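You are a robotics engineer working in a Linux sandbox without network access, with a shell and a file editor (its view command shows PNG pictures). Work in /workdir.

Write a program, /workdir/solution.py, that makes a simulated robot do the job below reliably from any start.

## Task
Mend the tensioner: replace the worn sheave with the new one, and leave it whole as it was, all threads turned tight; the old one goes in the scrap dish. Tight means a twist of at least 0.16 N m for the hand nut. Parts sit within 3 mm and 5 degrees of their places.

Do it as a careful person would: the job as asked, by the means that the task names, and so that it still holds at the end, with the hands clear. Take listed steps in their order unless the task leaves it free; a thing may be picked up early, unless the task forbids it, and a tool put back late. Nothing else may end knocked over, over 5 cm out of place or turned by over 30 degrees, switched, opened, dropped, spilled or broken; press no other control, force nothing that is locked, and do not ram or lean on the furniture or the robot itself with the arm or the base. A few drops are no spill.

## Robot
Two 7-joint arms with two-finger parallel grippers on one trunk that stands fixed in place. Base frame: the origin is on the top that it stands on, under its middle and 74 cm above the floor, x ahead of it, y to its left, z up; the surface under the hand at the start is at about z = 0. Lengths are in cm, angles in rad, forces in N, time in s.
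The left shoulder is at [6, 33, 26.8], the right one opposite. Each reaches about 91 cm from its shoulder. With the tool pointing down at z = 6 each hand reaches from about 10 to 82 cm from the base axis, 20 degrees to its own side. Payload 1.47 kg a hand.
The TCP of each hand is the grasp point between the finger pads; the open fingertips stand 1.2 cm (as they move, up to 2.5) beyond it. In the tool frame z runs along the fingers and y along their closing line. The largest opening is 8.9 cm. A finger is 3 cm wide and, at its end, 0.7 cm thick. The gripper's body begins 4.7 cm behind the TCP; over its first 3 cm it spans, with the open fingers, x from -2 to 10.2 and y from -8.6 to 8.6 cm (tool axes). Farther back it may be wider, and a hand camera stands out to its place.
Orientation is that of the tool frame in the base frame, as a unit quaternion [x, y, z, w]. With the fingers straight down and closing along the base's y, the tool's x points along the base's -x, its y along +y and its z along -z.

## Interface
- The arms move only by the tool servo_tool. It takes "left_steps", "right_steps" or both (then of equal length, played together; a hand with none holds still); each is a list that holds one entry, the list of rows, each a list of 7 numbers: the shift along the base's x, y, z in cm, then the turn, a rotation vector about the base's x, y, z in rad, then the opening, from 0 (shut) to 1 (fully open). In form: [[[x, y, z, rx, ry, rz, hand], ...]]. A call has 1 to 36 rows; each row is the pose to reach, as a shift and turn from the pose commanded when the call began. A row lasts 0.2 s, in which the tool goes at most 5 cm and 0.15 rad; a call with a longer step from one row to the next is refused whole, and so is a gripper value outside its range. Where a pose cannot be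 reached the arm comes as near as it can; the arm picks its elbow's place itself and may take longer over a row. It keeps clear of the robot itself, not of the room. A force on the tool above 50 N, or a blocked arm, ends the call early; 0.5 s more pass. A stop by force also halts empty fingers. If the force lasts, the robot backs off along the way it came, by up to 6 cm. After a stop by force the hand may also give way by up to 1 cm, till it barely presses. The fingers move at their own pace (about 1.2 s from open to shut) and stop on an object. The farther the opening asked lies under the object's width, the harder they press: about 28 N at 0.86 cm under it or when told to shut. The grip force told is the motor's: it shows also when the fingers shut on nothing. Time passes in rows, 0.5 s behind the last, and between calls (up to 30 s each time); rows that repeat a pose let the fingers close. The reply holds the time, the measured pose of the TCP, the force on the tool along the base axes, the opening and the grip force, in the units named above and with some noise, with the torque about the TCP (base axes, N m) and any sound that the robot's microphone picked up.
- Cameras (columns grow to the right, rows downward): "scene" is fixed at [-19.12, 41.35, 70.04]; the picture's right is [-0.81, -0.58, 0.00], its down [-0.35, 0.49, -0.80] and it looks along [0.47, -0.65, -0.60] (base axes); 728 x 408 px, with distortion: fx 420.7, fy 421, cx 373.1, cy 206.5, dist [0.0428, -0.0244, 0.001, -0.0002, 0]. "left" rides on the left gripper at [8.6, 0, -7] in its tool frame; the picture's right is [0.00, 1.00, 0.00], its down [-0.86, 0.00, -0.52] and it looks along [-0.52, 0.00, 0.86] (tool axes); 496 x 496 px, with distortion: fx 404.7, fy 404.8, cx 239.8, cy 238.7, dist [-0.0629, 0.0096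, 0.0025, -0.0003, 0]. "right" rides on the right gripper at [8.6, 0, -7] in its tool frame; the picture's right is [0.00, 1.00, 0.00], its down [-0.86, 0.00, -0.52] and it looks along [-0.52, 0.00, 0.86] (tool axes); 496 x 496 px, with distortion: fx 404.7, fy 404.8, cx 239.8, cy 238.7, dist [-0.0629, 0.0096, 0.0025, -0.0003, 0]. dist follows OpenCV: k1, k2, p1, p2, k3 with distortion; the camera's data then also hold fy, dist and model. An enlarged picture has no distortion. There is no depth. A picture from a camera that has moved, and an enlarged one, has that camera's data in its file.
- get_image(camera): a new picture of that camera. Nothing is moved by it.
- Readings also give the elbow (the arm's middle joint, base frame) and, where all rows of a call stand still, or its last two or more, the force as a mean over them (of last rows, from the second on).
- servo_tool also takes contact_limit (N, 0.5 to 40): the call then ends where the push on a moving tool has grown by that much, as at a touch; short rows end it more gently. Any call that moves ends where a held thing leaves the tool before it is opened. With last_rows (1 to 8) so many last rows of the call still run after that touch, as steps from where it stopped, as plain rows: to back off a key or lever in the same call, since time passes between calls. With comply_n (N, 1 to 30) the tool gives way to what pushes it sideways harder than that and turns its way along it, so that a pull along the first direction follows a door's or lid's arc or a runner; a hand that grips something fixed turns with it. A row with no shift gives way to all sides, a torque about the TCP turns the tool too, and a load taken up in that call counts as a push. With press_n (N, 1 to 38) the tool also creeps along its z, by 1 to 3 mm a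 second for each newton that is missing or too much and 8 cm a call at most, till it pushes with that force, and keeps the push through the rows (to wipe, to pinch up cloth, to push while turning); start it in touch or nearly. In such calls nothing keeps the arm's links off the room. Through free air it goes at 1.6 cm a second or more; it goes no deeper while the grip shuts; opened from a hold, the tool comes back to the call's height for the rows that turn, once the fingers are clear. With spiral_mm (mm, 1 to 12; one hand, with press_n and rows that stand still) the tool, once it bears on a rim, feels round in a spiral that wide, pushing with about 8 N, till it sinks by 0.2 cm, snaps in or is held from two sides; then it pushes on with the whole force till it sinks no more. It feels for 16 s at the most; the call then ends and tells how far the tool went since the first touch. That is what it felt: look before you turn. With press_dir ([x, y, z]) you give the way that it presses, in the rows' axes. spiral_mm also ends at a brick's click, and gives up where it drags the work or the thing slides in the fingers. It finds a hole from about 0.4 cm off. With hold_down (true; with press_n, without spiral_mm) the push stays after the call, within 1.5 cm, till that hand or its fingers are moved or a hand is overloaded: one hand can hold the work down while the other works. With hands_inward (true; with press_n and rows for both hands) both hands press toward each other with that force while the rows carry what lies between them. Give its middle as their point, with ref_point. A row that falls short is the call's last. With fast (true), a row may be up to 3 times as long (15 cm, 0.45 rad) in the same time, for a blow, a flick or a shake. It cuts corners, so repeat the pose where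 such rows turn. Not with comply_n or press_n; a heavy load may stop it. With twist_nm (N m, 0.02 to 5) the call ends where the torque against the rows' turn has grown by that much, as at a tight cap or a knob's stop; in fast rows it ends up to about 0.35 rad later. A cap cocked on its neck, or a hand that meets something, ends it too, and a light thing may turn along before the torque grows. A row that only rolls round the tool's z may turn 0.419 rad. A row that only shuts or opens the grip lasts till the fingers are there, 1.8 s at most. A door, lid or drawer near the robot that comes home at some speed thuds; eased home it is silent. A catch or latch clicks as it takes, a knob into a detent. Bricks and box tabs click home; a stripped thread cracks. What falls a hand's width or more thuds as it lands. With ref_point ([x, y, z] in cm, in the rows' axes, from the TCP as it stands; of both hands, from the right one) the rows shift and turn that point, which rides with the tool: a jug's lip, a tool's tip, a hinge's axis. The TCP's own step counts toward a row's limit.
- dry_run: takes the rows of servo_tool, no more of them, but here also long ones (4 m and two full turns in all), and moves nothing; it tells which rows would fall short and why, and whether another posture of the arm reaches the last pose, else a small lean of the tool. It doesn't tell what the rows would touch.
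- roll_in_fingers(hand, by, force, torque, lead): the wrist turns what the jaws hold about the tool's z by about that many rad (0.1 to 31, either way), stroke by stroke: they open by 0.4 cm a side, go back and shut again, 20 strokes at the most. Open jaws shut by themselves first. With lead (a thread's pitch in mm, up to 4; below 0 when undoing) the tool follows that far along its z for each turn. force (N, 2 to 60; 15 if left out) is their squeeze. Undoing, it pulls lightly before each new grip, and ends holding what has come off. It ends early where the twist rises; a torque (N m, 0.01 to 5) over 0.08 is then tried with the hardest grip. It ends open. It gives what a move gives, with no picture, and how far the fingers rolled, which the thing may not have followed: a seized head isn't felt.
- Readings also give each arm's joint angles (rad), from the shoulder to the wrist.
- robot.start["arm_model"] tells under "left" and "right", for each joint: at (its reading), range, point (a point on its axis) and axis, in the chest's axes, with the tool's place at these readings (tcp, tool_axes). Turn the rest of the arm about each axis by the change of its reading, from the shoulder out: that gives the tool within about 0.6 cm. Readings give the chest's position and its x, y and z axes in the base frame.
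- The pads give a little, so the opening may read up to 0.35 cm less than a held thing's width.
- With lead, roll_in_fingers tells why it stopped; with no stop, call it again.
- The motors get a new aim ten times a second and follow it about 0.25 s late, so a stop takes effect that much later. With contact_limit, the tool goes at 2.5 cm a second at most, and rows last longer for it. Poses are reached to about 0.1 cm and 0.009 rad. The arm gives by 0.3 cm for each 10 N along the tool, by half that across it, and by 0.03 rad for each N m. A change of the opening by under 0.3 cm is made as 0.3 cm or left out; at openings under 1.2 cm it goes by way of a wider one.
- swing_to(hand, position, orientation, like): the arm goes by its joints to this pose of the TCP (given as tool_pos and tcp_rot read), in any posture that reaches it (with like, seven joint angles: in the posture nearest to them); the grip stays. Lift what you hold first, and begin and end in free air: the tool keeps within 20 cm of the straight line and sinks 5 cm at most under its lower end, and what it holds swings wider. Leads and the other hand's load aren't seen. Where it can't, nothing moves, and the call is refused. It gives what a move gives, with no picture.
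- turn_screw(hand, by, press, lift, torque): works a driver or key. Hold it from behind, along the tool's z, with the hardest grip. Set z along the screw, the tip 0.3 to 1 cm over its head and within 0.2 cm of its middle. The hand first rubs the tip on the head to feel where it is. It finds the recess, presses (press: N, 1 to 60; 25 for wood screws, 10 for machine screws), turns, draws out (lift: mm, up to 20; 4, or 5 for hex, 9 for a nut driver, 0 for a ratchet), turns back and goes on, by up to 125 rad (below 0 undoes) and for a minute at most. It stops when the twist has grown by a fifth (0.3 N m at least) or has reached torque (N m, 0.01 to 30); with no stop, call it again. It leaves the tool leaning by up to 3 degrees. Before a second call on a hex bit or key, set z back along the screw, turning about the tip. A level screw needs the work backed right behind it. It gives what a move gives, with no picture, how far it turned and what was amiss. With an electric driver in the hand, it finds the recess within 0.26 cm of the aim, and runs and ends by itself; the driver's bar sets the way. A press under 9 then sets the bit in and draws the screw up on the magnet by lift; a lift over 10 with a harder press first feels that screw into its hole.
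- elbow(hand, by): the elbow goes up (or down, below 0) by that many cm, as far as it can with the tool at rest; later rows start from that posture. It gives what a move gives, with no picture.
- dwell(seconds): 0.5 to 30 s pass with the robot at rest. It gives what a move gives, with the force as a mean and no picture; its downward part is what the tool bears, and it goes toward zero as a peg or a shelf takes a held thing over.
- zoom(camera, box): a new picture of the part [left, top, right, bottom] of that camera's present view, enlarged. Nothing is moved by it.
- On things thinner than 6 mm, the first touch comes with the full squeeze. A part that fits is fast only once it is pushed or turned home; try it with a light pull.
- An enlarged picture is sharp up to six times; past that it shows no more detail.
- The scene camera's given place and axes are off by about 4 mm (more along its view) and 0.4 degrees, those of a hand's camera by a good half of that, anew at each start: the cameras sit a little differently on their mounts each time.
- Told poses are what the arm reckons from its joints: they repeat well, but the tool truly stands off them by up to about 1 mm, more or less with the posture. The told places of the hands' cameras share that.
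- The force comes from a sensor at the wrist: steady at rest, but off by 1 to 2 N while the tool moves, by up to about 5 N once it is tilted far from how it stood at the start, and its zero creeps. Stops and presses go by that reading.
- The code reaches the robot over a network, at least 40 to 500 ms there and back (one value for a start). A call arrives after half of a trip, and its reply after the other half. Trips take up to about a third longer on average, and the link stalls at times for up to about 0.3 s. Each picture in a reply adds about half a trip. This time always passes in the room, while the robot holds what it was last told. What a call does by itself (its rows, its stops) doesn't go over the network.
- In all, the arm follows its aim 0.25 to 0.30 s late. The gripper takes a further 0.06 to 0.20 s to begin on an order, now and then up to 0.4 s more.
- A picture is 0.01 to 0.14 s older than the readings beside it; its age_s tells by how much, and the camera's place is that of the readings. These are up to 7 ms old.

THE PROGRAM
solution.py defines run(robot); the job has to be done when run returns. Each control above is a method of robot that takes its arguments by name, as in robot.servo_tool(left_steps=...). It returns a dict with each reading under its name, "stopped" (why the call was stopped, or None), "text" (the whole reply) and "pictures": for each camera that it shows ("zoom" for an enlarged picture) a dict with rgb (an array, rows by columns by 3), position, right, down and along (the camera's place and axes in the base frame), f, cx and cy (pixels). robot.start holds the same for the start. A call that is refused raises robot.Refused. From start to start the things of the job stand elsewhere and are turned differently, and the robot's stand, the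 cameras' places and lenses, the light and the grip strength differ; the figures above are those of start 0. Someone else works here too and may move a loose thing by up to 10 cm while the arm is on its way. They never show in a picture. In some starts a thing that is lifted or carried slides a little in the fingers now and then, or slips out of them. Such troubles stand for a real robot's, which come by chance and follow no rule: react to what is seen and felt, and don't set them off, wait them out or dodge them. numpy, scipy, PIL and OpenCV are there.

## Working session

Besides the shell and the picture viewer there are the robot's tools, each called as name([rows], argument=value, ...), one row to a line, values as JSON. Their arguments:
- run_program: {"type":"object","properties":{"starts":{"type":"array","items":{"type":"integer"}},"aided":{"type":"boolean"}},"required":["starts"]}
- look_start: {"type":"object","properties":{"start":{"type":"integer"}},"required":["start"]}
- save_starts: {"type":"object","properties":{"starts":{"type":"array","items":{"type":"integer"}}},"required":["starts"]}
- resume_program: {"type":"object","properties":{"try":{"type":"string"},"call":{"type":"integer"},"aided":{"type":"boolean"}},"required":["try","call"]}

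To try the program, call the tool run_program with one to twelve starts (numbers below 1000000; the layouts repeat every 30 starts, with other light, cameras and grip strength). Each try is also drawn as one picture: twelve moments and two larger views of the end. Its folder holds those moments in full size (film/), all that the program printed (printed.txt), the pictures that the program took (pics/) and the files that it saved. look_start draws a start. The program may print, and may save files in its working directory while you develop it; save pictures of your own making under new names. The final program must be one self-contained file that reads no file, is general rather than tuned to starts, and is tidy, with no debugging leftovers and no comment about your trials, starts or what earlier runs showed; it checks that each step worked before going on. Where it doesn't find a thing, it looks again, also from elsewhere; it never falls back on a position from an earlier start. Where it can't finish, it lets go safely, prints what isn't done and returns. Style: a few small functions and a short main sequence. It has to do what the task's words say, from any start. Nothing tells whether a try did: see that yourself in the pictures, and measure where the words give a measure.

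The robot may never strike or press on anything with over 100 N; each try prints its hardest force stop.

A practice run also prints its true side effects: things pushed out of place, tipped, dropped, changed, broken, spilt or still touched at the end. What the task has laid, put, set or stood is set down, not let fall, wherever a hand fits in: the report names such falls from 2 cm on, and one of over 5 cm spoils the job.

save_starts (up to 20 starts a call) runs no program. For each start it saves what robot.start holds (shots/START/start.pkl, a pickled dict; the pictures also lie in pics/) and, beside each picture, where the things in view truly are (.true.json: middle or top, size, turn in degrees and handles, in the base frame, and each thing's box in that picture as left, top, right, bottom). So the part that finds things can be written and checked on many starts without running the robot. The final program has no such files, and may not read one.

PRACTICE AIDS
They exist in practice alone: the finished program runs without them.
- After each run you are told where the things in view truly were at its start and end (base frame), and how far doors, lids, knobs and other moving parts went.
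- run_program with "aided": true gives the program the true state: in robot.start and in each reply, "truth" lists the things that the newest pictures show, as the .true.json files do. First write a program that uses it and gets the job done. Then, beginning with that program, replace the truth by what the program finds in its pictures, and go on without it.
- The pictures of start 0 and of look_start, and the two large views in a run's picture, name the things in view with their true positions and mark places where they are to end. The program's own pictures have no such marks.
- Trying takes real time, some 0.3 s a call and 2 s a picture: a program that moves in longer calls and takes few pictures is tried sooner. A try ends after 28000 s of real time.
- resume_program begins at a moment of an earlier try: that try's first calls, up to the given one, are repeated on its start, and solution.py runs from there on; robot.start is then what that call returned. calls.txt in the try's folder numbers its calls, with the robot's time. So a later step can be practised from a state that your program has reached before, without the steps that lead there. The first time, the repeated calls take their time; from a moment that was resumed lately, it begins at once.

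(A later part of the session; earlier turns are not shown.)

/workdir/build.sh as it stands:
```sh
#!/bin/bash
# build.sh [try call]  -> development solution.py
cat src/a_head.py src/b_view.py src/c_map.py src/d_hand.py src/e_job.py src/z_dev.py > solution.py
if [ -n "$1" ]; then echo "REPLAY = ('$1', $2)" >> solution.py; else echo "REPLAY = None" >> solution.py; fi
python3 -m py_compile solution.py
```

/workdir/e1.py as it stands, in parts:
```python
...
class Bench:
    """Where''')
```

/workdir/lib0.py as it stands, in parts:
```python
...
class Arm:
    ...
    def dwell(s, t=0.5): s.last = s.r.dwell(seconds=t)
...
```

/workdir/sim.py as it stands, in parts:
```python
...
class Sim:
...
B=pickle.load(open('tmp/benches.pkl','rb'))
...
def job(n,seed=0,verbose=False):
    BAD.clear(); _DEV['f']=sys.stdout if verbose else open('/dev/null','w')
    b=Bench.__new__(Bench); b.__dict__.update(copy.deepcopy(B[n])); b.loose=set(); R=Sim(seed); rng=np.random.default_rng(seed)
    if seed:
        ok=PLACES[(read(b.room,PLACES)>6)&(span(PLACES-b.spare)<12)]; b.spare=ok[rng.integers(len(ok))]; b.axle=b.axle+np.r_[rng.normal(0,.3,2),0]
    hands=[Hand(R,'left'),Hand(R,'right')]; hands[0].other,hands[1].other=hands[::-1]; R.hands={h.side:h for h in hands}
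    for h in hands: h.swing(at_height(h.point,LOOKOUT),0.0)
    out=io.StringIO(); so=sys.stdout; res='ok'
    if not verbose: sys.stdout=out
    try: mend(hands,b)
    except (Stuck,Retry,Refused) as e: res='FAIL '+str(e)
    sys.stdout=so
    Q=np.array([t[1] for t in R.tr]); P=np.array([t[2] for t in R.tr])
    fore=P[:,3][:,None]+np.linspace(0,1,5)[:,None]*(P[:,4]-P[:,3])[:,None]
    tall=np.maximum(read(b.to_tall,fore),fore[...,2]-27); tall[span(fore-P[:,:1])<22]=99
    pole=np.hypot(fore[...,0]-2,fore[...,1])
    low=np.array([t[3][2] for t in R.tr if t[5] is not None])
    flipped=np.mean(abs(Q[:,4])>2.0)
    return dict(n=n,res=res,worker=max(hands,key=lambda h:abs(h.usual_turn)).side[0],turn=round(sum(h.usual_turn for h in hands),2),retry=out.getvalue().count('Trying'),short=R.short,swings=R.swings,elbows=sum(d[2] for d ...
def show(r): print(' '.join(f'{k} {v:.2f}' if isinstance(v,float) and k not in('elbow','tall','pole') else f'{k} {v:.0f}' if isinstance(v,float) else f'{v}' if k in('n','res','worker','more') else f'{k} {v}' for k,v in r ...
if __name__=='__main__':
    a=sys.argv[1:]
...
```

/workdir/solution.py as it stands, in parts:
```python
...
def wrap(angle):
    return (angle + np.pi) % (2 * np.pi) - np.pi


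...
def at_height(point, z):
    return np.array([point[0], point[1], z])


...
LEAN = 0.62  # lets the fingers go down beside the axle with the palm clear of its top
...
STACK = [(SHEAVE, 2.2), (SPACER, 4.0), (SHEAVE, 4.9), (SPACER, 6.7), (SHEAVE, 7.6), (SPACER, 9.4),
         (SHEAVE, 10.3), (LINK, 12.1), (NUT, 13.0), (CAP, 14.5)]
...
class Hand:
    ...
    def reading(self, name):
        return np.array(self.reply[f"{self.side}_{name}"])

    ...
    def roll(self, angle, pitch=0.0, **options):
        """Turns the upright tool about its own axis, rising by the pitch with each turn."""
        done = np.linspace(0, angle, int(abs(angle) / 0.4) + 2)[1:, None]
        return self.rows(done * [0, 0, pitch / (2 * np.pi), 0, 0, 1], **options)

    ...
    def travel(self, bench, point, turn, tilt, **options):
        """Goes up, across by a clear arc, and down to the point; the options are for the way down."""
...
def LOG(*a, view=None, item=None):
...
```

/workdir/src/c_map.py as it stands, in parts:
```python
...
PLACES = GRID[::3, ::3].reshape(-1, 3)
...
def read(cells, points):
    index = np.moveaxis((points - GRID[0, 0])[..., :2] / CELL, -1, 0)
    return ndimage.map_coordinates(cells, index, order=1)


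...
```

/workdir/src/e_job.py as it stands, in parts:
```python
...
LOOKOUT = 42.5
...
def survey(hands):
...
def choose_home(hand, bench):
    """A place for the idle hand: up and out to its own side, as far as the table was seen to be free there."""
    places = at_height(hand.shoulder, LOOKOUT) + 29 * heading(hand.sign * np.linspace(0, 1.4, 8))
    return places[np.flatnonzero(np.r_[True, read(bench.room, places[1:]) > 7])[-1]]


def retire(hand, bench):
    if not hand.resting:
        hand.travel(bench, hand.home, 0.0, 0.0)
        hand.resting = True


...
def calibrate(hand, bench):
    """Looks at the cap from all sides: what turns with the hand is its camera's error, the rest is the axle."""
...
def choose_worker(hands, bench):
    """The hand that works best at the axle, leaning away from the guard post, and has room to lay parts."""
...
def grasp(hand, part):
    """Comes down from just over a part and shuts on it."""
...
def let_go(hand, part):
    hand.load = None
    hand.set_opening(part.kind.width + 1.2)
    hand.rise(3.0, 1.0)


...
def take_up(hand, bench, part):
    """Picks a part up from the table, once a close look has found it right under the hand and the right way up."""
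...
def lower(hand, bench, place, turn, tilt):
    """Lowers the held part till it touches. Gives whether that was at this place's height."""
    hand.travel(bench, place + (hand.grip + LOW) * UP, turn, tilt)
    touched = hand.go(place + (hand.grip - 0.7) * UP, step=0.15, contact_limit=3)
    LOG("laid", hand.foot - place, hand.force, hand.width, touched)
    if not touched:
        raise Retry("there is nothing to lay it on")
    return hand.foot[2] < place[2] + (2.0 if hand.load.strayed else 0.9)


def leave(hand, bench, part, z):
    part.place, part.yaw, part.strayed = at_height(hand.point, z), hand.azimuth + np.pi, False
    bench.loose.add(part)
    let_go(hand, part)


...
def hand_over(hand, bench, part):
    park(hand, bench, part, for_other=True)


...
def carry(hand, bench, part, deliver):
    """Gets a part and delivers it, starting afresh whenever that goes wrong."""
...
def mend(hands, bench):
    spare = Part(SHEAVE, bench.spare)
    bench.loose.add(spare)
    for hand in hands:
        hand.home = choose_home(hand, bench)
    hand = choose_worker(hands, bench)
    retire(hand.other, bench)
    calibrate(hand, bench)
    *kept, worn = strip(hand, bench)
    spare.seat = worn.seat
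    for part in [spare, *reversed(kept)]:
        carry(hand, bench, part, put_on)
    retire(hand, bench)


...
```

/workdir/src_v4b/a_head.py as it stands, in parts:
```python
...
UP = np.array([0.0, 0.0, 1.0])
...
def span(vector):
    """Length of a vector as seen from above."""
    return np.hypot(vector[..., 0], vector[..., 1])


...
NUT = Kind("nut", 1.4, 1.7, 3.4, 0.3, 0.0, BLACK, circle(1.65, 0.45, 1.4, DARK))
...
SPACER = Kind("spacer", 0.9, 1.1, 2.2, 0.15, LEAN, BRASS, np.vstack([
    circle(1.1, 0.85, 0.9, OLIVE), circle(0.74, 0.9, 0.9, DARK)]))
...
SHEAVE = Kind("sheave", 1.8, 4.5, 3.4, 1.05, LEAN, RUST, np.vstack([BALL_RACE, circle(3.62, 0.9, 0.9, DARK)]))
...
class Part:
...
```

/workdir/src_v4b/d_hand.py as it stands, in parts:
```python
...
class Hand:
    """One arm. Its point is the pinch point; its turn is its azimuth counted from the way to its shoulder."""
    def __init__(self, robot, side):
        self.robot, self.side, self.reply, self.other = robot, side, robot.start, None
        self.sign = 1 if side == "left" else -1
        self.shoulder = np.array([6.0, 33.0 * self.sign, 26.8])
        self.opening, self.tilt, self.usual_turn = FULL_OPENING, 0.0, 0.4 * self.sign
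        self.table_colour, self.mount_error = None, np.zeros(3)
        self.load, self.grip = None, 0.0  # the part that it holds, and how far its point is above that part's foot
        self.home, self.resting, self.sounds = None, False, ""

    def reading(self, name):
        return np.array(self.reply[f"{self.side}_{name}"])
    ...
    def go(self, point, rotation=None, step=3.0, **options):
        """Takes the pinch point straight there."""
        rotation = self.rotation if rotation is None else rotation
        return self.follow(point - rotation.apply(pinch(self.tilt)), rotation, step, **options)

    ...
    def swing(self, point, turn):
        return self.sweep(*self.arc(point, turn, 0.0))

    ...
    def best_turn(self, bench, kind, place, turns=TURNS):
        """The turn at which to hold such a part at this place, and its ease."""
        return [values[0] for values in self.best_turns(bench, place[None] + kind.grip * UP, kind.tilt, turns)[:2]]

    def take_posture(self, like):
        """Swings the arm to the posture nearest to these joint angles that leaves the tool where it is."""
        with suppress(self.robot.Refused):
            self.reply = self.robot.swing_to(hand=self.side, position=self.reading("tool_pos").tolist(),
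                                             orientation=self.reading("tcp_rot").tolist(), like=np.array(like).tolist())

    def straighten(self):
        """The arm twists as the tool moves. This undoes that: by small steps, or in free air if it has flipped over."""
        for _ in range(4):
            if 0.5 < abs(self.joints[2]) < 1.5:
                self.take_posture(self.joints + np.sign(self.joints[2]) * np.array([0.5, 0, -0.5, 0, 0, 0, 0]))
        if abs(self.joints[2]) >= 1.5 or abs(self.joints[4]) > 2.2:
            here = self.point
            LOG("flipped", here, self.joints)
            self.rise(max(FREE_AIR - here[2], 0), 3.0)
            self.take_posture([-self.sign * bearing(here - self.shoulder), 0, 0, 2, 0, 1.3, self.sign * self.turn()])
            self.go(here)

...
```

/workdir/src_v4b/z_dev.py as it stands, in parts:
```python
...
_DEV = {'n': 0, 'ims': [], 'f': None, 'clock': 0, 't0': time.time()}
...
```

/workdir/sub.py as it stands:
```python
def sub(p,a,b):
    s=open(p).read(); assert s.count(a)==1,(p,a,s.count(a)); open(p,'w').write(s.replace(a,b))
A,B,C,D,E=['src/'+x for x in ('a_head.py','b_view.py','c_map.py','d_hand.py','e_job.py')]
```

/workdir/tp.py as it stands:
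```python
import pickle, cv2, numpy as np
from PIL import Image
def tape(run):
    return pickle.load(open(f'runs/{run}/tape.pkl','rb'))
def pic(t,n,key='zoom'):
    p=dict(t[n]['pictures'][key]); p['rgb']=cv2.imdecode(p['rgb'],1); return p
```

```bash
cd /workdir && cat > e3.py <<'EOF'
from sub import *
sub(E, '''    touched = hand.go(place + (hand.grip - 0.7) * UP, step=0.15, contact_limit=3)''', '''    touched = hand.go(place + (hand.grip - 1.2) * UP, step=0.15, contact_limit=3)''')
sub(D, '''        self.home, self.resting, self.sounds = None, False, ""
''', '''        self.home, self.resting, self.sounds = None, False, ""
        self.twist = 0.0  # the angle near which the upper arm's joint is kept
''')
sub(D, '''            if 0.5 < abs(self.joints[2]) < 1.5:
                self.take_posture(self.joints + np.sign(self.joints[2]) * np.array([0.5, 0, -0.5, 0, 0, 0, 0]))
''', '''            excess = self.joints[2] - self.twist
            if abs(excess) > 0.5 and abs(self.joints[2]) < 1.5:
                self.take_posture(self.joints + np.sign(excess) * np.array([0.5, 0, -0.5, 0, 0, 0, 0]))
''')
sub(E, '''        hand.home = choose_home(hand, bench)
''', '''        hand.home = choose_home(hand, bench)
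        if hand.sign * np.sin(bench.post) > 0.9:  # the wall behind the tensioner runs along this arm: elbow in
            hand.twist = -0.6 * hand.sign
''')
EOF
PYTHONPATH=. python3 e3.py && ./build.sh && cat > s2.py <<'EOF'
# right-hand errands in the side layouts: how far does the right elbow go toward the wall
import os,sys
os.environ['X']=''
exec(open('sim.py').read().split("if __name__")[0])
collar_up=lambda v,p:False
def errand(n,seed,twist):
    _DEV['f']=open('/dev/null','w'); BAD.clear()
    b=Bench.__new__(Bench); b.__dict__.update(copy.deepcopy(B[n])); b.loose=set(); R=Sim(seed); rng=np.random.default_rng(seed)
    hands=[Hand(R,'left'),Hand(R,'right')]; hands[0].other,hands[1].other=hands[::-1]; R.hands={h.side:h for h in hands}
    for h in hands: h.home=choose_home(h,b)
    L,H=hands; H.usual_turn=0.; H.twist=twist
    L.swing(L.home,0.); H.swing(np.array([37,-12,LOOKOUT]),0.); H.take_posture([0.8,-0.3,-0.2,1.8,0,1.7,0.]); retire(H,b)
    ok=PLACES[(read(b.room,PLACES)>3)&(span(PLACES-b.axle)<35)&(PLACES[:,1]<-3)&(span(PLACES-b.dish)>12)&(span(PLACES-b.axle)>10)]
    kind=[SPACER,SHEAVE,NUT][seed%3]
    part=Part(kind,ok[rng.integers(len(ok))].copy()); b.loose.add(part); i=len(R.tr); p0=part.place.copy(); res='ok'
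    if H.best_turn(b,kind,part.place)[1]<0: return None
    try:
        take_up(H,b,part); hand_over(H,b,part); retire(H,b)
    except (Retry,Stuck) as e: res=str(e)
    P=np.array([t[2] for t in R.tr[i:]]); Q=np.array([t[1] for t in R.tr[i:]])
    return n,kind.name,p0[:2].round(),round(P[:,3,1].min(),1),round(P[:,3,1].max(),1),round(abs(Q[:,4]).max(),1),res,len(BAD)
if __name__=='__main__':
    from multiprocessing import Pool
    with Pool(2) as p:
        for tw in map(float,sys.argv[1:]):
            rs=[r for r in p.starmap(errand,[(n,s+10*n,tw) for n in (5,9,15,19,22,25) for s in range(8)]) if r]
            y=np.array([r[3] for r in rs]); print('twist',tw,'n',len(rs),'min',np.sort(y)[:12],'<-42:',(y<-42).sum(),'<-40:',(y<-40).sum(),'inner',max(r[4] for r in rs),'fail',[r for r in rs if r[6]!='ok'],'bad',sum(r[7] for r in rs))
EOF
export OMP_NUM_THREADS=1; time python3 s2.py 0 0.6 0.8
```

```text
twist 0.0 n 22 min [-44.8 -44.2 -44.1 -44.  -44.  -43.9 -43.8 -43.8 -43.8 -43.6 -43.3 -43.3] <-42: 15 <-40: 22 inner -17.9 fail [] bad 0
twist 0.6 n 22 min [-38.4 -37.8 -37.7 -37.4 -37.1 -37.1 -36.9 -36.5 -36.3 -36.1 -36.1 -36.1] <-42: 0 <-40: 0 inner -8.7 fail [] bad 9
twist 0.8 n 22 min [-37.4 -36.9 -36.5 -36.1 -36.1 -35.9 -35.9 -35.9 -35.8 -35.8 -35.8 -35.7] <-42: 0 <-40: 0 inner -5.0 fail [] bad 35
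real	0m25.407s
user	0m43.600s
sys	0m1.734s
```

```bash
cd /workdir && sed -i 's/res,len(BAD)$/res,len(BAD),list(BAD)/' s2.py && cat >> s2.py <<'EOF'
            for r in rs:
                for x in r[8][:2]: print(x[:230])
EOF
export OMP_NUM_THREADS=1; python3 s2.py 0.4 0.5 0.6
```

```text
twist 0.4 n 22 min [-40.8 -39.9 -39.7 -39.6 -39.2 -39.  -38.8 -38.6 -38.5 -38.5 -38.4 -38.2] <-42: 0 <-40: 1 inner -14.3 fail [] bad 1
     SWING right spacer at [40.  0. 38.] dev 14.6 sink 14.5 [-1.   0.5  2.3  2.  -1.   1.4  1.5] -> [ 0.7 -0.3  0.2  2.1 -0.5  1.   1.2]
twist 0.5 n 22 min [-40.6 -38.8 -38.5 -38.4 -38.4 -38.4 -38.2 -38.  -37.9 -37.8 -37.8 -37.7] <-42: 0 <-40: 1 inner -11.2 fail [] bad 9
     r -      [ 35. -33.  42.] -0.0 0.0 -> [42. -4.  4.] 0.6 0.0 q [-0.4 -0.6  0.3  1.9  0.1  1.8 -0.2] -> [ 0.   0.3  0.6  2.3 -0.3  0.6 -0.4] tall=5.4
     r nut    [42. -5.  0.] 0.6 0.0 -> [38.  0.  4.] 0.0 0.0 q [ 0.1  0.4  0.6  2.3 -0.4  0.6 -0.3] -> [ 0.2  0.3  0.6  2.3 -0.3  0.6  0.2] tall=5.2
     r -      [ 35. -33.  42.] -0.0 0.0 -> [32. -8.  3.] -1.4 0.62 q [-0.4 -0.6  0.3  1.9  0.1  1.8 -0.2] -> [-0.5 -0.7  1.7  2.6  0.2  0.6  1.6] pole=7.8
     r -      [ 35. -33.  42.] -0.0 0.0 -> [ 27. -15.   3.] -2.0 0.62 q [-0.4 -0.6  0.3  1.9  0.1  1.8 -0.2] -> [-0.5 -1.3  1.6  2.5  0.8  1.3  1.6] tall=5.3 pole=8.1
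     r spacer [ 27. -15.   0.] -2.0 0.62 -> [40.  2.  3.] -0.8 0.62 q [-0.5 -1.3  1.7  2.5  0.9  1.2  1.6] -> [ 0.6  0.2  0.3  2.4 -1.4  0.5  2.1] tall=4.7 pole=8.3
     SWING right sheave at [40.  0. 38.] dev 14.5 sink 14.4 [-1.   0.5  2.3  2.  -1.   1.4  1.5] -> [ 0.7 -0.3  0.2  2.1 -0.5  1.   1.2]
     r -      [ 35. -33.  42.] -0.0 0.0 -> [ 27. -15.   4.] -2.0 0.62 q [-0.4 -0.6  0.3  1.9  0.1  1.8 -0.2] -> [-0.5 -1.3  1.6  2.5  0.8  1.3  1.6] tall=5.7 pole=8.1
     r sheave [ 27. -15.   1.] -2.0 0.62 -> [40.  0.  4.] -0.8 0.62 q [-0.5 -1.3  1.7  2.5  0.9  1.2  1.6] -> [ 0.6  0.2  0.3  2.4 -1.4  0.5  2.1] tall=5.1 pole=8.3
     r sheave [34. -9.  1.] -1.0 0.62 -> [40.  8.  4.] -0.8 0.62 q [-0.6 -0.9  1.9  2.7  0.9  0.3  0.8] -> [ 0.9  0.3  0.1  2.2 -1.2  0.5  2. ] pole=7.6
twist 0.6 n 22 min [-38.4 -37.8 -37.7 -37.4 -37.1 -37.1 -36.9 -36.5 -36.3 -36.1 -36.1 -36.1] <-42: 0 <-40: 0 inner -8.7 fail [] bad 9
     r -      [ 35. -33.  42.] 0.0 0.0 -> [42. -4.  4.] 0.6 0.0 q [-0.4 -0.6  0.3  1.9  0.1  1.8 -0.2] -> [ 0.   0.3  0.6  2.3 -0.3  0.6 -0.4] tall=5.4
     r nut    [42. -5.  0.] 0.6 0.0 -> [38.  0.  4.] 0.0 0.0 q [ 0.1  0.4  0.6  2.3 -0.4  0.6 -0.3] -> [ 0.2  0.3  0.6  2.3 -0.3  0.6  0.2] tall=5.2
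     r -      [ 35. -33.  42.] 0.0 0.0 -> [32. -8.  3.] -1.4 0.62 q [-0.4 -0.6  0.3  1.9  0.1  1.8 -0.2] -> [-0.5 -1.1  1.7  2.6  0.8  0.8  1.2] pole=7.8
     r spacer [31. -7.  0.] -1.4 0.62 -> [40.  2.  3.] -0.8 0.62 q [-0.5 -1.1  1.8  2.6  0.9  0.7  1.2] -> [ 0.6  0.2  0.3  2.4 -1.4  0.5  2.1] pole=7.9
     r -      [ 35. -33.  42.] 0.0 0.0 -> [ 27. -15.   3.] -2.0 0.62 q [-0.4 -0.6  0.3  1.9  0.1  1.8 -0.2] -> [-0.5 -1.3  1.6  2.5  0.8  1.3  1.6] tall=5.4 pole=8.1
     r spacer [ 27. -15.   0.] -2.0 0.62 -> [40.  2.  3.] -0.8 0.62 q [-0.5 -1.3  1.7  2.5  0.9  1.2  1.6] -> [ 0.6  0.2  0.3  2.4 -1.4  0.5  2.1] tall=4.8 pole=8.3
     r -      [ 35. -33.  42.] 0.0 0.0 -> [ 27. -15.   4.] -2.0 0.62 q [-0.4 -0.6  0.3  1.9  0.1  1.8 -0.2] -> [-0.5 -1.3  1.6  2.5  0.8  1.3  1.6] tall=5.8 pole=8.1
     r sheave [ 27. -15.   1.] -2.0 0.62 -> [40.  0.  4.] -0.8 0.62 q [-0.5 -1.3  1.7  2.5  0.9  1.2  1.6] -> [ 0.6  0.2  0.3  2.4 -1.4  0.5  2.1] tall=5.2 pole=8.3
     r sheave [34. -9.  1.] -1.0 0.62 -> [40.  8.  4.] -0.8 0.62 q [-0.6 -0.9  1.9  2.7  0.9  0.3  0.8] -> [ 0.9  0.3  0.1  2.2 -1.2  0.5  2. ] pole=7.7
```

```bash
cd /workdir && cat > e4.py <<'EOF'
from sub import *
sub(D, '''        self.twist = 0.0  # the angle near which the upper arm's joint is kept
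''', '''        self.twist, self.leeway = 0.0, 0.5  # the middle and half the width of the upper arm's allowed twist
''')
sub(D, '''            if abs(excess) > 0.5 and abs(self.joints[2]) < 1.5:
                self.take_posture(self.joints + np.sign(excess) * np.array([0.5, 0, -0.5, 0, 0, 0, 0]))
''', '''            if abs(excess) > self.leeway and abs(self.joints[2]) < 1.5:
                self.take_posture(self.joints + np.clip(excess, -0.5, 0.5) * np.array([1, 0, -1, 0, 0, 0, 0]))
''')
sub(E, '''            hand.twist = -0.6 * hand.sign
''', '''            hand.twist, hand.leeway = -0.35 * hand.sign, 0.25
''')
EOF
PYTHONPATH=. python3 e4.py && ./build.sh && sed -i 's/H.twist=twist/H.twist=twist; H.leeway=0.25/' s2.py && export OMP_NUM_THREADS=1; python3 s2.py 0.3 0.35 0.4
```

```text
twist 0.3 n 22 min [-38.  -38.  -37.9 -37.8 -37.6 -37.6 -37.5 -37.5 -37.4 -37.2 -37.  -36.7] <-42: 0 <-40: 0 inner -16.3 fail [] bad 2
     r -      [ 35. -33.  42.] -0.0 0.0 -> [42. -4.  4.] 0.6 0.0 q [-0.3 -0.5  0.2  1.9  0.1  1.8 -0.1] -> [ 0.2  0.3  0.5  2.3 -0.2  0.6 -0.4] tall=5.8
     r nut    [42. -5.  0.] 0.6 0.0 -> [38.  0.  4.] 0.0 0.0 q [ 0.2  0.4  0.5  2.3 -0.3  0.6 -0.4] -> [ 0.3  0.3  0.5  2.3 -0.2  0.6  0.1] tall=5.6
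twist 0.35 n 22 min [-39.2 -37.6 -37.5 -37.4 -37.3 -36.9 -36.9 -36.8 -36.3 -36.1 -36.1 -35.9] <-42: 0 <-40: 0 inner -15.8 fail [] bad 3
     r -      [ 35. -33.  43.] -0.0 0.0 -> [42. -4.  4.] 0.6 0.0 q [-0.2 -0.5  0.1  1.9  0.1  1.8 -0.1] -> [ 0.2  0.3  0.4  2.3 -0.2  0.6 -0.5] tall=5.9
     r nut    [42. -5.  0.] 0.6 0.0 -> [38.  0.  4.] 0.0 0.0 q [ 0.3  0.3  0.4  2.3 -0.3  0.6 -0.4] -> [ 0.4  0.3  0.4  2.3 -0.2  0.6  0.1] tall=5.8
     SWING right sheave at [40.  7. 38.] dev 6.7 sink 6.6 [-1.   0.2  2.1  1.9 -0.8  1.2  1.3] -> [ 0.9 -0.1  0.1  1.9 -0.6  1.1  1.2]
twist 0.4 n 22 min [-37.4 -37.3 -37.  -36.5 -36.3 -36.3 -36.2 -36.1 -36.  -36.  -35.8 -35.7] <-42: 0 <-40: 0 inner -16.2 fail [] bad 3
     r -      [ 35. -33.  42.] 0.0 0.0 -> [42. -4.  4.] 0.6 0.0 q [-0.2 -0.5  0.2  1.9  0.1  1.8 -0.1] -> [ 0.2  0.3  0.5  2.3 -0.2  0.6 -0.4] tall=5.8
     r nut    [42. -5.  0.] 0.6 0.0 -> [38.  0.  4.] 0.0 0.0 q [ 0.2  0.4  0.4  2.3 -0.3  0.6 -0.4] -> [ 0.3  0.3  0.5  2.3 -0.2  0.6  0.1] tall=5.7
     SWING right sheave at [40.  7. 38.] dev 6.3 sink 6.2 [-1.1  0.2  2.3  1.9 -0.8  1.1  1.3] -> [ 0.9 -0.1  0.1  1.9 -0.6  1.1  1.2]
```

```bash
cd /workdir && sed -i 's/hand.twist, hand.leeway = -0.35 \* hand.sign, 0.25/hand.twist, hand.leeway = -0.3 * hand.sign, 0.25/' src/e_job.py && grep -B6 -A2 "leant" runs/027_start2/log.txt | cut -c1-220 | head -30
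cat > x12.py <<'EOF'

# ---- measures the nut's breakaway torque as found and after tightening; errands of the other hand
def breakaway(hand, bench, nut, tag):
    hand.opening = 4.6
    hand.travel(bench, nut.seat + 2.8 * UP, hand.usual_turn, 0.0)
    nut.place = nut.seat
    grasp(hand, nut)
    hand.reply = hand.robot.dwell(seconds=1)
    t0, a0, out = hand.reading("wrist_torque")[2], hand.azimuth, []
    for i in range(14):
        hand.roll(0.015 if i < 10 else 0.1)
        out.append((round(float(wrap(hand.azimuth - a0)), 3), round(float(hand.reading("wrist_torque")[2] - t0), 3)))
    print('BREAKAWAY', tag, out, file=_DEV['f'], flush=True)
    let_go(hand, nut)
def _run(robot):
    hands = [Hand(robot, "left"), Hand(robot, "right")]
    hands[0].other, hands[1].other = hands[::-1]
    bench = survey(hands)
    spare = Part(SHEAVE, bench.spare)
    bench.loose.add(spare)
    for hand in hands:
        hand.home = choose_home(hand, bench)
        if hand.sign * np.sin(bench.post) > 0.9:
            hand.twist, hand.leeway = -0.3 * hand.sign, 0.25
    hand = choose_worker(hands, bench)
    retire(hand.other, bench)
    calibrate(hand, bench)
    parts = [Part(kind, at_height(bench.axle, z), at_height(bench.axle, z), mounted=True) for kind, z in STACK[:-3:-1]]
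    cap, nut = parts
    carry(hand, bench, cap, put_aside)
    breakaway(hand, bench, nut, 'as found')
    carry(hand, bench, nut, put_aside)
    carry(hand, bench, nut, put_on)
    breakaway(hand, bench, nut, 'tightened')
    if hand.other.twist:
        for xy in ((35, -9), (30, -15), (38, -5)):
            carry(hand, bench, spare, lambda h, b, p: (lower(h, b, np.array([*xy, 0.]), h.best_turn(b, SHEAVE, np.array([*xy, 0.]))[0], LEAN), leave(h, b, p, 0.0)))
            carry(hand.other, bench, spare, hand_over)
            retire(hand.other, bench)
            LOG('ERRAND done')
EOF
./build.sh && cat x12.py >> solution.py
```

```text
[83 144s 445r] suits right [ 54.  -34.5   0. ] -5.29 -10.73
[83 144s 445r] travel right [ 54.  -34.5  30.5] -1.6 [-3.48 -2.2  -1.    2.52  6.52] [-0.62 -0.33  0.25  1.71  0.08  1.74 -0.08]
[85]   >> stops so far: 1, the hardest at 57 N | stopped in row 9 (right hand): the force on the tool passed its limit at 57 N (the readings are from after the stop); the commanded pose is now the measured one
[85 150s 464r] RETRY the right hand fell short [ 55.19 -34.65  19.19]
[86]   >> stops so far: 1, the hardest at 57 N
[86 151s 468r] suits right [ 54.  -34.5   0. ] -5.29 -10.73
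[87]   >> the right wrist leant on something, up to 16 N | stops so far: 2, the hardest at 57 N | stopped in row 9 (right hand): the arm was blocked; the commanded pose is now the measured one
[87 154s 477r] RETRY the right hand fell short [ 54.38 -34.62   5.39]
[88]   >> stops so far: 2, the hardest at 57 N
[88 160s 493r] suits right [ 54.  -34.5   0. ] -5.29 -10.73
[89]   >> the right wrist leant on something, up to 23 N | stops so far: 3, the hardest at 57 N | stopped in row 8 (right hand): the arm was blocked; the commanded pose is now the measured one
[89 162s 500r] RETRY the right hand fell short [ 54.57 -34.87   5.06]
[90]   >> stops so far: 3, the hardest at 57 N
[90 169s 516r] suits right [ 54.  -34.5   0. ] -5.29 -10.73
[91]   >> the right wrist leant on something, up to 20 N | stops so far: 4, the hardest at 57 N | stopped in row 8 (right hand): the arm was blocked; the commanded pose is now the measured one
[91 171s 524r] RETRY the right hand fell short [ 54.37 -34.81   4.96]
[92]   >> stops so far: 4, the hardest at 57 N
[92 177s 543r] suits right [ 54.  -34.5   0. ] -5.29 -10.73
[93]   >> the right wrist leant on something, up to 29 N | stops so far: 5, the hardest at 57 N | stopped in row 8 (right hand): the arm was blocked (hand on something outside); the commanded pose is now the measured one
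[93 180s 552r] RETRY the right hand fell short [ 54.82 -35.16   4.75]
[94]   >> stops so far: 5, the hardest at 57 N
[94 186s 573r] suits right [ 54.  -34.5   0. ] -5.29 -10.73
[95]   >> the right wrist leant on something, up to 4 N | stops so far: 6, the hardest at 57 N | stopped in row 8 (right hand): the force on the tool passed its limit at 50 N (the readings are from after the stop); the c
[95 189s 581r] RETRY the right hand fell short [ 54.1  -34.61   5.1 ]
[95 189s 581r] STUCK the cap can't be brought to its place
```

run_program(starts=[5,9,22,2], aided=true)

```text
start 5: the program ran to its end; ended at 755 s after 379 calls; force stops 0; side effects: none; picture: runs/040_start5/film.png
truly, at the start (base frame, cm): line sheave middle [55.0, 2.0, 3.1], turned -180.0 degrees; new sheave middle [62.3, 14.5, 0.9], turned -16.0 degrees; line sheave middle [55.0, 2.0, 8.5], turned -180.0 degrees; line sheave middle [55.0, 2.0, 11.2], turned -180.0 degrees; guard link middle [55.0, -0.8, 12.4], turned -180.0 degrees; hand nut middle [55.0, 2.0, 13.7], turned -180.0 degrees; thread cap middle [55.0, 2.0, 15.3], turned -180.0 degrees; worn sheave middle [55.0, 2.0, 5.8], turned -180.0 degrees; scrap dish inside top [20.0, 1.0, 0.4], turned -180.0 degrees; leaflet middle [61.2, -21.1, 13.3], turned -168.0 degrees; scrap dish middle [20.0, 1.0, 1.5], turned -180.0 degrees
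truly, at the end (base frame, cm): line sheave middle [55.0, 2.0, 3.1], turned -180.0 degrees; new sheave middle [40.3, 6.0, 0.9], turned 78.0 degrees; line sheave middle [55.0, 2.0, 8.5], turned -180.0 degrees; line sheave middle [55.0, 2.0, 11.2], turned -180.0 degrees; guard link middle [55.0, -0.8, 12.4], turned -178.0 degrees; hand nut middle [55.0, 2.0, 13.7], turned 3.0 degrees; thread cap middle [53.9, 19.6, 0.8], turned -162.0 degrees; worn sheave middle [55.0, 2.0, 5.8], turned -180.0 degrees; scrap dish inside top [20.0, 1.0, 0.4], turned -180.0 degrees

start 9: the program ran to its end; ended at 683 s after 386 calls; force stops 0; side effects: none; picture: runs/040_start9/film.png
truly, at the start (base frame, cm): line sheave middle [55.0, 2.0, 3.1], turned -180.0 degrees; new sheave middle [76.8, -6.9, 0.9], turned 23.0 degrees; line sheave middle [55.0, 2.0, 8.5], turned -180.0 degrees; line sheave middle [55.0, 2.0, 11.2], turned -180.0 degrees; guard link middle [55.0, -0.8, 12.4], turned -180.0 degrees; hand nut middle [55.0, 2.0, 13.7], turned -180.0 degrees; thread cap middle [55.0, 2.0, 15.3], turned -180.0 degrees; worn sheave middle [55.0, 2.0, 5.8], turned -180.0 degrees; scrap dish inside top [20.0, 1.0, 0.4], turned -180.0 degrees; scrap dish middle [20.0, 1.0, 1.5], turned -180.0 degrees
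truly, at the end (base frame, cm): line sheave middle [55.0, 2.0, 3.1], turned -180.0 degrees; new sheave middle [40.4, 6.0, 0.9], turned 91.0 degrees; line sheave middle [55.0, 2.0, 8.5], turned -180.0 degrees; line sheave middle [55.0, 2.0, 11.2], turned -180.0 degrees; guard link middle [55.0, -0.8, 12.4], turned -178.0 degrees; hand nut middle [55.0, 2.0, 13.7], turned -4.0 degrees; thread cap middle [63.1, 15.0, 0.8], turned -165.0 degrees; worn sheave middle [55.0, 2.0, 5.8], turned -180.0 degrees; scrap dish inside top [20.0, 1.0, 0.4], turned -180.0 degrees

start 22: the program ran to its end; ended at 736 s after 393 calls; force stops 0; side effects: none; picture: runs/040_start22/film.png
truly, at the start (base frame, cm): line sheave middle [55.0, 2.0, 3.1], turned 180.0 degrees; new sheave middle [72.0, 16.0, 0.9], turned 0.0 degrees; line sheave middle [55.0, 2.0, 8.5], turned -180.0 degrees; line sheave middle [55.0, 2.0, 11.2], turned -180.0 degrees; guard link middle [55.0, -0.8, 12.4], turned -180.0 degrees; hand nut middle [55.0, 2.0, 13.7], turned -180.0 degrees; thread cap middle [55.0, 2.0, 15.3], turned -180.0 degrees; worn sheave middle [55.0, 2.0, 5.8], turned -180.0 degrees; scrap dish inside top [20.0, 1.0, 0.4], turned -180.0 degrees; leaflet middle [59.6, -23.2, 13.3], turned 164.0 degrees; scrap dish middle [20.0, 1.0, 1.5], turned -180.0 degrees
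truly, at the end (base frame, cm): line sheave middle [55.0, 2.0, 3.1], turned -180.0 degrees; new sheave middle [42.2, 9.0, 0.9], turned -153.0 degrees; line sheave middle [55.0, 2.0, 8.5], turned -180.0 degrees; line sheave middle [55.0, 2.0, 11.2], turned -180.0 degrees; guard link middle [55.0, -0.9, 12.4], turned -178.0 degrees; hand nut middle [55.0, 2.0, 13.7], turned -5.0 degrees; thread cap middle [60.0, 16.4, 0.8], turned -165.0 degrees; worn sheave middle [55.0, 2.0, 5.8], turned -180.0 degrees; scrap dish inside top [20.0, 1.0, 0.4], turned -180.0 degrees

start 2: the program ran to its end; ended at 470 s after 256 calls; force stops 0; side effects: none; picture: runs/040_start2/film.png
truly, at the start (base frame, cm): line sheave middle [28.0, -25.0, 3.1], turned -90.0 degrees; new sheave middle [19.0, -3.0, 0.9], turned 35.0 degrees; line sheave middle [28.0, -25.0, 8.5], turned -90.0 degrees; line sheave middle [28.0, -25.0, 11.2], turned -90.0 degrees; guard link middle [30.8, -25.0, 12.4], turned -90.0 degrees; hand nut middle [28.0, -25.0, 13.7], turned -90.0 degrees; thread cap middle [28.0, -25.0, 15.3], turned -90.0 degrees; worn sheave middle [28.0, -25.0, 5.8], turned -90.0 degrees; scrap dish inside top [29.0, -60.0, 0.4], turned -90.0 degrees; leaflet middle [52.7, -11.1, 13.3], turned -105.0 degrees; scrap dish middle [29.0, -60.0, 1.5], turned -90.0 degrees
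truly, at the end (base frame, cm): line sheave middle [28.0, -25.0, 3.1], turned -90.0 degrees; new sheave middle [19.0, -3.0, 0.9], turned 35.0 degrees; line sheave middle [28.0, -25.0, 8.5], turned -90.0 degrees; line sheave middle [28.0, -25.0, 11.2], turned -90.0 degrees; guard link middle [30.9, -25.0, 12.4], turned -88.0 degrees; hand nut middle [28.0, -25.0, 13.7], turned 81.0 degrees; thread cap middle [46.5, -63.1, 0.8], turned -146.0 degrees; worn sheave middle [28.0, -25.0, 5.8], turned -90.0 degrees; leaflet middle [52.7, -11.1, 13.3], turned -105.0 degrees; scrap dish middle [29.0, -60.0, 1.5], turned -90.0 degrees
```

```bash
cd /workdir && grep -h -E "BREAKAWAY|RETRY|leant|flipped|ERRAND|Trace" runs/040_*/log.txt | cut -c1-330; python3 - <<'EOF'
from tp import tape
import numpy as np
for s in (5,9,22):
    t=tape(f'040_start{s}'); E=np.array([r['right_elbow'] for r in t if 'right_elbow' in r]); print(s,E[:,1].min(),E[40:,1].min(),E[:,1].max())
EOF
awk -F'[][ ]' '$2>=70 && $2<=84' runs/027_start2/log.txt | cut -c1-200
```

```text
BREAKAWAY as found [(0.002, -0.21), (0.014, -0.31), (0.032, -0.3), (0.047, -0.32), (0.064, -0.3), (0.079, -0.32), (0.092, -0.32), (0.105, -0.32), (0.129, -0.3), (0.139, -0.29), (0.24, -0.22), (0.343, -0.15), (0.447, -0.09), (0.551, -0.06)]
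BREAKAWAY tightened [(0.016, -0.03), (0.033, -0.01), (0.047, -0.04), (0.057, 0.04), (0.077, -0.03), (0.09, -0.02), (0.109, 0.02), (0.125, 0.03), (0.133, 0.04), (0.157, 0.0), (0.244, -0.19), (0.348, -0.03), (0.45, -0.02), (0.548, -0.03)]
BREAKAWAY as found [(0.01, -0.28), (0.022, -0.29), (0.039, -0.29), (0.049, -0.29), (0.067, -0.28), (0.084, -0.29), (0.095, -0.29), (0.116, -0.28), (0.126, -0.28), (0.147, -0.26), (0.247, -0.2), (0.351, -0.14), (0.45, -0.05), (0.552, -0.03)]
BREAKAWAY tightened [(0.017, -0.03), (0.033, -0.04), (0.043, -0.05), (0.065, -0.04), (0.072, -0.05), (0.088, -0.03), (0.104, -0.05), (0.123, -0.03), (0.135, -0.04), (0.151, -0.03), (0.252, -0.03), (0.354, -0.02), (0.451, -0.02), (0.551, -0.04)]
[303 546s 2140r] ERRAND done
[349 642s 2415r] ERRAND done
[393 736s 2678r] ERRAND done
BREAKAWAY as found [(0.003, -0.19), (0.019, -0.28), (0.038, -0.29), (0.051, -0.29), (0.07, -0.3), (0.082, -0.29), (0.098, -0.3), (0.111, -0.29), (0.129, -0.28), (0.143, -0.27), (0.245, -0.17), (0.348, -0.11), (0.453, -0.06), (0.551, -0.01)]
BREAKAWAY tightened [(0.016, 0.01), (0.031, 0.0), (0.049, 0.01), (0.058, 0.0), (0.076, -0.01), (0.092, 0.0), (0.102, 0.0), (0.12, 0.02), (0.136, 0.0), (0.154, 0.0), (0.25, 0.0), (0.352, 0.02), (0.442, -0.25), (0.551, 0.06)]
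[296 577s 2262r] ERRAND done
[339 669s 2523r] ERRAND done
[379 755s 2765r] ERRAND done
BREAKAWAY as found [(0.009, -0.29), (0.019, -0.3), (0.035, -0.29), (0.048, -0.3), (0.066, -0.29), (0.079, -0.29), (0.095, -0.3), (0.114, -0.28), (0.123, -0.29), (0.143, -0.26), (0.244, -0.2), (0.345, -0.11), (0.445, -0.06), (0.55, -0.01)]
BREAKAWAY tightened [(0.014, -0.03), (0.031, -0.05), (0.049, -0.05), (0.056, -0.04), (0.074, -0.05), (0.089, -0.19), (0.095, -0.3), (0.114, -0.29), (0.123, -0.3), (0.141, -0.31), (0.249, -0.05), (0.351, -0.04), (0.45, -0.04), (0.547, -0.05)]
[299 520s 2074r] ERRAND done
[344 604s 2300r] ERRAND done
[386 683s 2520r] ERRAND done
5 -37.9 -36.9 -22.69
9 -40.92 -39.4 -22.5
22 -36.21 -36.21 -20.5
[83 144s 445r] find cap [ 54.  -34.5   0. ]
[83 144s 445r] suits right [ 54.  -34.5   0. ] -5.29 -10.73
[83 144s 445r] travel right [ 54.  -34.5  30.5] -1.6 [-3.48 -2.2  -1.    2.52  6.52] [-0.62 -0.33  0.25  1.71  0.08  1.74 -0.08]
```

```bash
cd /workdir && ls runs/040_start2; for s in 2 9; do echo == $s; awk '/BREAKAWAY as found/{f=1} f' runs/040_start$s/log.txt | grep -E "stroke|screw|>>|lower|shut|BREAK" | cut -c1-330 | head -60; done
```

```text
calls.txt
film
film.png
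fits.png
log.txt
pics
printed.txt
solution.py
tape.pkl
== 2
BREAKAWAY as found [(0.002, -0.21), (0.014, -0.31), (0.032, -0.3), (0.047, -0.32), (0.064, -0.3), (0.079, -0.32), (0.092, -0.32), (0.105, -0.32), (0.129, -0.3), (0.139, -0.29), (0.24, -0.22), (0.343, -0.15), (0.447, -0.09), (0.551, -0.06)]
[133 186s 757r] shut 3.36 [-0.03  0.03 -0.02] [ 1.7 -0.2 -0.9]
[134 188s 781r] stroke 3.95 [ 28.07 -25.02  13.08] [ 2.6 -3.1 -0.6] [ 0.15 -0.29 -0.04] -1.94
[138 198s 825r] stroke 4.6 [ 28.03 -25.    13.15] [-0.8  0.3 -0.2] [ 0.   -0.05 -0.01] -1.93
[142 207s 859r] stroke 4.6 [ 28.01 -25.03  13.29] [ 2.6 -2.8 -0.9] [-0.07 -0.14 -0.03] -1.93
[146 216s 894r] stroke 4.61 [ 28.02 -25.01  13.41] [-1.5 -4.1  2.8] [-0.05 -0.13 -0.05] -1.93
[150 226s 931r] stroke 4.61 [ 28.05 -25.03  13.45] [ 2.7 -3.6 -0.1] [-0.1  -0.2  -0.04] -1.94
[154 236s 969r] stroke 4.61 [ 28.05 -25.02  13.52] [ 1.9 -3.9  0.4] [ 0.02 -0.05 -0.04] -1.93
[158 246s 1004r] stroke 4.62 [ 28.04 -25.01  13.63] [ 2.9 -2.6 -0.6] [-0.32 -0.03 -0.05] -1.94
[162 255s 1037r] stroke 4.61 [ 28.06 -25.04  13.78] [ 1.6 -3.4  1.8] [-0.1  -0.11 -0.05] -1.94
[166 266s 1073r] stroke 4.61 [ 28.04 -24.98  13.81] [ 1.4 -3.2 -0.4] [-0.05 -0.1  -0.02] -1.93
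[170]   >> fingers rolled: -5.411 | strokes: 2 | stopped: it has come off its thread and is still held
[170 281s 1130r] unscrew [ 28.05 -24.98  14.54] 3.36
[192 318s 1271r] shut 3.36 [-0.02 -0.01 -0.01] [-0.3  0.  -0.4]
[198 330s 1318r] lower [ 27.98 -24.94  13.77] [ 0.   0.8 -0.2] stopped in row 12 (right hand): the force on the tool changed by as mu
[199 331s 1324r] stroke 0.65 [ 28.02 -24.94  13.75] [-1.4  3.9 -0.8] [-0.03 -0.09  0.02] 2.4
[203 341s 1357r] stroke 4.6 [ 28.03 -24.94  13.64] [-1.8  3.6 -0.4] [ 0.04 -0.1   0.03] 2.41
[207 350s 1385r] stroke 4.6 [ 28.   -24.99  13.59] [-0.7 -0.2 -0.2] [-0.01 -0.06  0.01] 2.41
[211 360s 1419r] stroke 4.6 [ 28.02 -24.98  13.5 ] [ 0.3 -0.5 -0.8] [ 0.01 -0.02  0.02] 2.41
[215 369s 1456r] stroke 4.6 [ 28.03 -25.    13.39] [ 0.2 -0.2 -0.6] [-0.04 -0.04 -0.01] 2.42
[219 378s 1487r] stroke 4.6 [ 28.02 -24.98  13.32] [ 0.  -0.9 -0.2] [ 0.01 -0.04 -0.02] 2.42
[223 388s 1520r] stroke 4.6 [ 28.   -25.03  13.27] [-0.6 -0.7 -0.6] [-0.02 -0.08 -0.01] 2.42
[227 398s 1557r] stroke 4.42 [ 28.03 -24.94  13.14] [-1.2  0.4 -0.2] [ 0.06 -0.18 -0.01] 2.28
[231]   >> fingers rolled: 6.109 | strokes: 5 | stopped: the twist at the wrist rose to the torque asked for
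[231 441s 1784r] screw [ 28.05 -25.02  13.45] 5.04
[239 452s 1823r] shut 3.33 [-0.01 -0.   -0.01] [-2.3 -0.2  0.1]
BREAKAWAY tightened [(0.016, -0.03), (0.033, -0.01), (0.047, -0.04), (0.057, 0.04), (0.077, -0.03), (0.09, -0.02), (0.109, 0.02), (0.125, 0.03), (0.133, 0.04), (0.157, 0.0), (0.244, -0.19), (0.348, -0.03), (0.45, -0.02), (0.548, -0.03)]
== 9
BREAKAWAY as found [(0.009, -0.29), (0.019, -0.3), (0.035, -0.29), (0.048, -0.3), (0.066, -0.29), (0.079, -0.29), (0.095, -0.3), (0.114, -0.28), (0.123, -0.29), (0.143, -0.26), (0.244, -0.2), (0.345, -0.11), (0.445, -0.06), (0.55, -0.01)]
[131 158s 612r] shut 3.37 [-0.05 -0.04 -0.02] [-2.3  0.6  0.7]
[132 160s 630r] stroke 2.86 [55.    2.   13.04] [-0.2 -3.  -0.1] [ 0.04  0.07 -0.03] 2.25
[136 170s 664r] stroke 4.6 [55.    1.98 13.15] [ 0.1 -3.5 -0.1] [-0.01  0.04 -0.02] 2.25
[140 179s 704r] stroke 4.59 [55.    2.02 13.31] [ 0.1 -3.9 -0.1] [-0.09  0.25 -0.03] 2.26
[144 189s 750r] stroke 4.61 [54.99  1.96 13.34] [-0.6 -3.3 -0.1] [-0.12 -0.08 -0.03] 2.26
[148 198s 781r] stroke 4.6 [55.01  1.95 13.43] [-0.3 -3.3 -0.1] [-0.11  0.23 -0.03] 2.26
[152 207s 816r] stroke 4.61 [55.   2.  13.5] [ 0.2 -3.8 -0.1] [-0.02  0.1  -0.01] 2.26
[156 216s 854r] stroke 4.6 [55.01  1.96 13.6 ] [ 1.5 -3.6 -0.1] [ 0.    0.12 -0.02] 2.27
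[160 225s 889r] stroke 4.6 [55.01  1.98 13.73] [-0.5 -3.  -0.4] [-0.07 -0.06 -0.03] 2.27
[164 234s 921r] stroke 4.6 [55.    2.06 13.8 ] [ 0.  -2.3 -0.1] [-0.06  0.05  0.01] 2.27
[168 241s 945r] stroke 1.16 [55.04  2.09 13.83] [-0.3  0.1  0.2] [0.02 0.07 0.  ] -1.02
[172]   >> fingers rolled: -3.316 | strokes: 2 | stopped: it has come off its thread and is still held
[172 253s 993r] unscrew [54.96  2.01 14.45] 3.37
[188 280s 1099r] shut 3.37 [-0.03  0.03 -0.01] [ 0.4 -0.2  0.3]
[193 287s 1129r] lower [55.04  2.1  14.99] [ 0.   0.  -0.3] stopped in row 7 (left hand): the force on the tool changed by as much
[194]   >> the left tool went since the first touch: [-0.02, 0.03, -0.01] | stopped in row 3 (left hand): it sank and bears again, or is held from two sides; the commanded pose is now the measured one
[195 297s 1174r] lower [54.96  2.12 13.74] [ 0.3 -0.5  0.5] stopped in row 4 (left hand): the force on the tool changed by as much
[196 299s 1182r] stroke 1.73 [55.06  2.08 13.69] [ 5.1 -3.1 -1.5] [0.09 0.06 0.05] -2.11
[200 310s 1224r] stroke 4.61 [54.86  2.01 13.63] [ 1.4 -2.3 -0.1] [0.   0.08 0.04] -2.12
[204 320s 1258r] stroke 4.6 [54.85  2.02 13.56] [ 0.2 -2.4  2.1] [ 0.04  0.06 -0.02] -2.12
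[208 330s 1288r] stroke 4.6 [54.85  2.02 13.41] [ 2.5 -2.7  0.1] [0.06 0.04 0.04] -2.12
[212 338s 1315r] stroke 4.6 [54.82  2.01 13.33] [ 1.6 -2.5  0.2] [0.06 0.03 0.04] -2.12
[216 347s 1350r] stroke 4.6 [54.86  2.01 13.26] [ 1.3 -2.7 -0.1] [ 0.07  0.04 -0.01] -2.11
[220 356s 1378r] stroke 4.6 [54.88  2.03 13.16] [ 1.6 -3.1  0.1] [-0.01  0.09  0.  ] -2.12
[224 365s 1412r] stroke 3.32 [54.96  1.88 13.12] [ 3.5 -3.9  0.1] [-0.03  0.11  0.04] -0.92
[228]   >> fingers rolled: 6.283 | strokes: 5 | stopped: the twist at the wrist rose to the torque asked for
[228 408s 1625r] screw [54.98  2.05 13.49] 5.08
[236 418s 1657r] shut 3.37 [-0.08 -0.02 -0.07] [-0.7 -0.2  0.7]
BREAKAWAY tightened [(0.014, -0.03), (0.031, -0.05), (0.049, -0.05), (0.056, -0.04), (0.074, -0.05), (0.089, -0.19), (0.095, -0.3), (0.114, -0.29), (0.123, -0.3), (0.141, -0.31), (0.249, -0.05), (0.351, -0.04), (0.45, -0.04), (0.547, -0.05)]
[258 444s 1861r] shut 3.41 [-0.09  0.08 -0.13] [ 0.1 -0.3  0.2]
[285 494s 2002r] shut 3.37 [ 0.05 -0.01  0.02] [-0.4  0.5  0.2]
[306 533s 2106r] shut 3.41 [-0.04  0.01  0.06] [0.2 0.  0.3]
[329 577s 2224r] shut 3.41 [-0.01  0.02  0.05] [-1.2  0.3  0.3]
[352 619s 2340r] shut 3.32 [ 0.02 -0.02  0.08] [ 0.2 -0.1  0.4]
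[372 658s 2450r] shut 3.41 [-0.01 -0.   -0.  ] [-1.   0.6  0.7]
```

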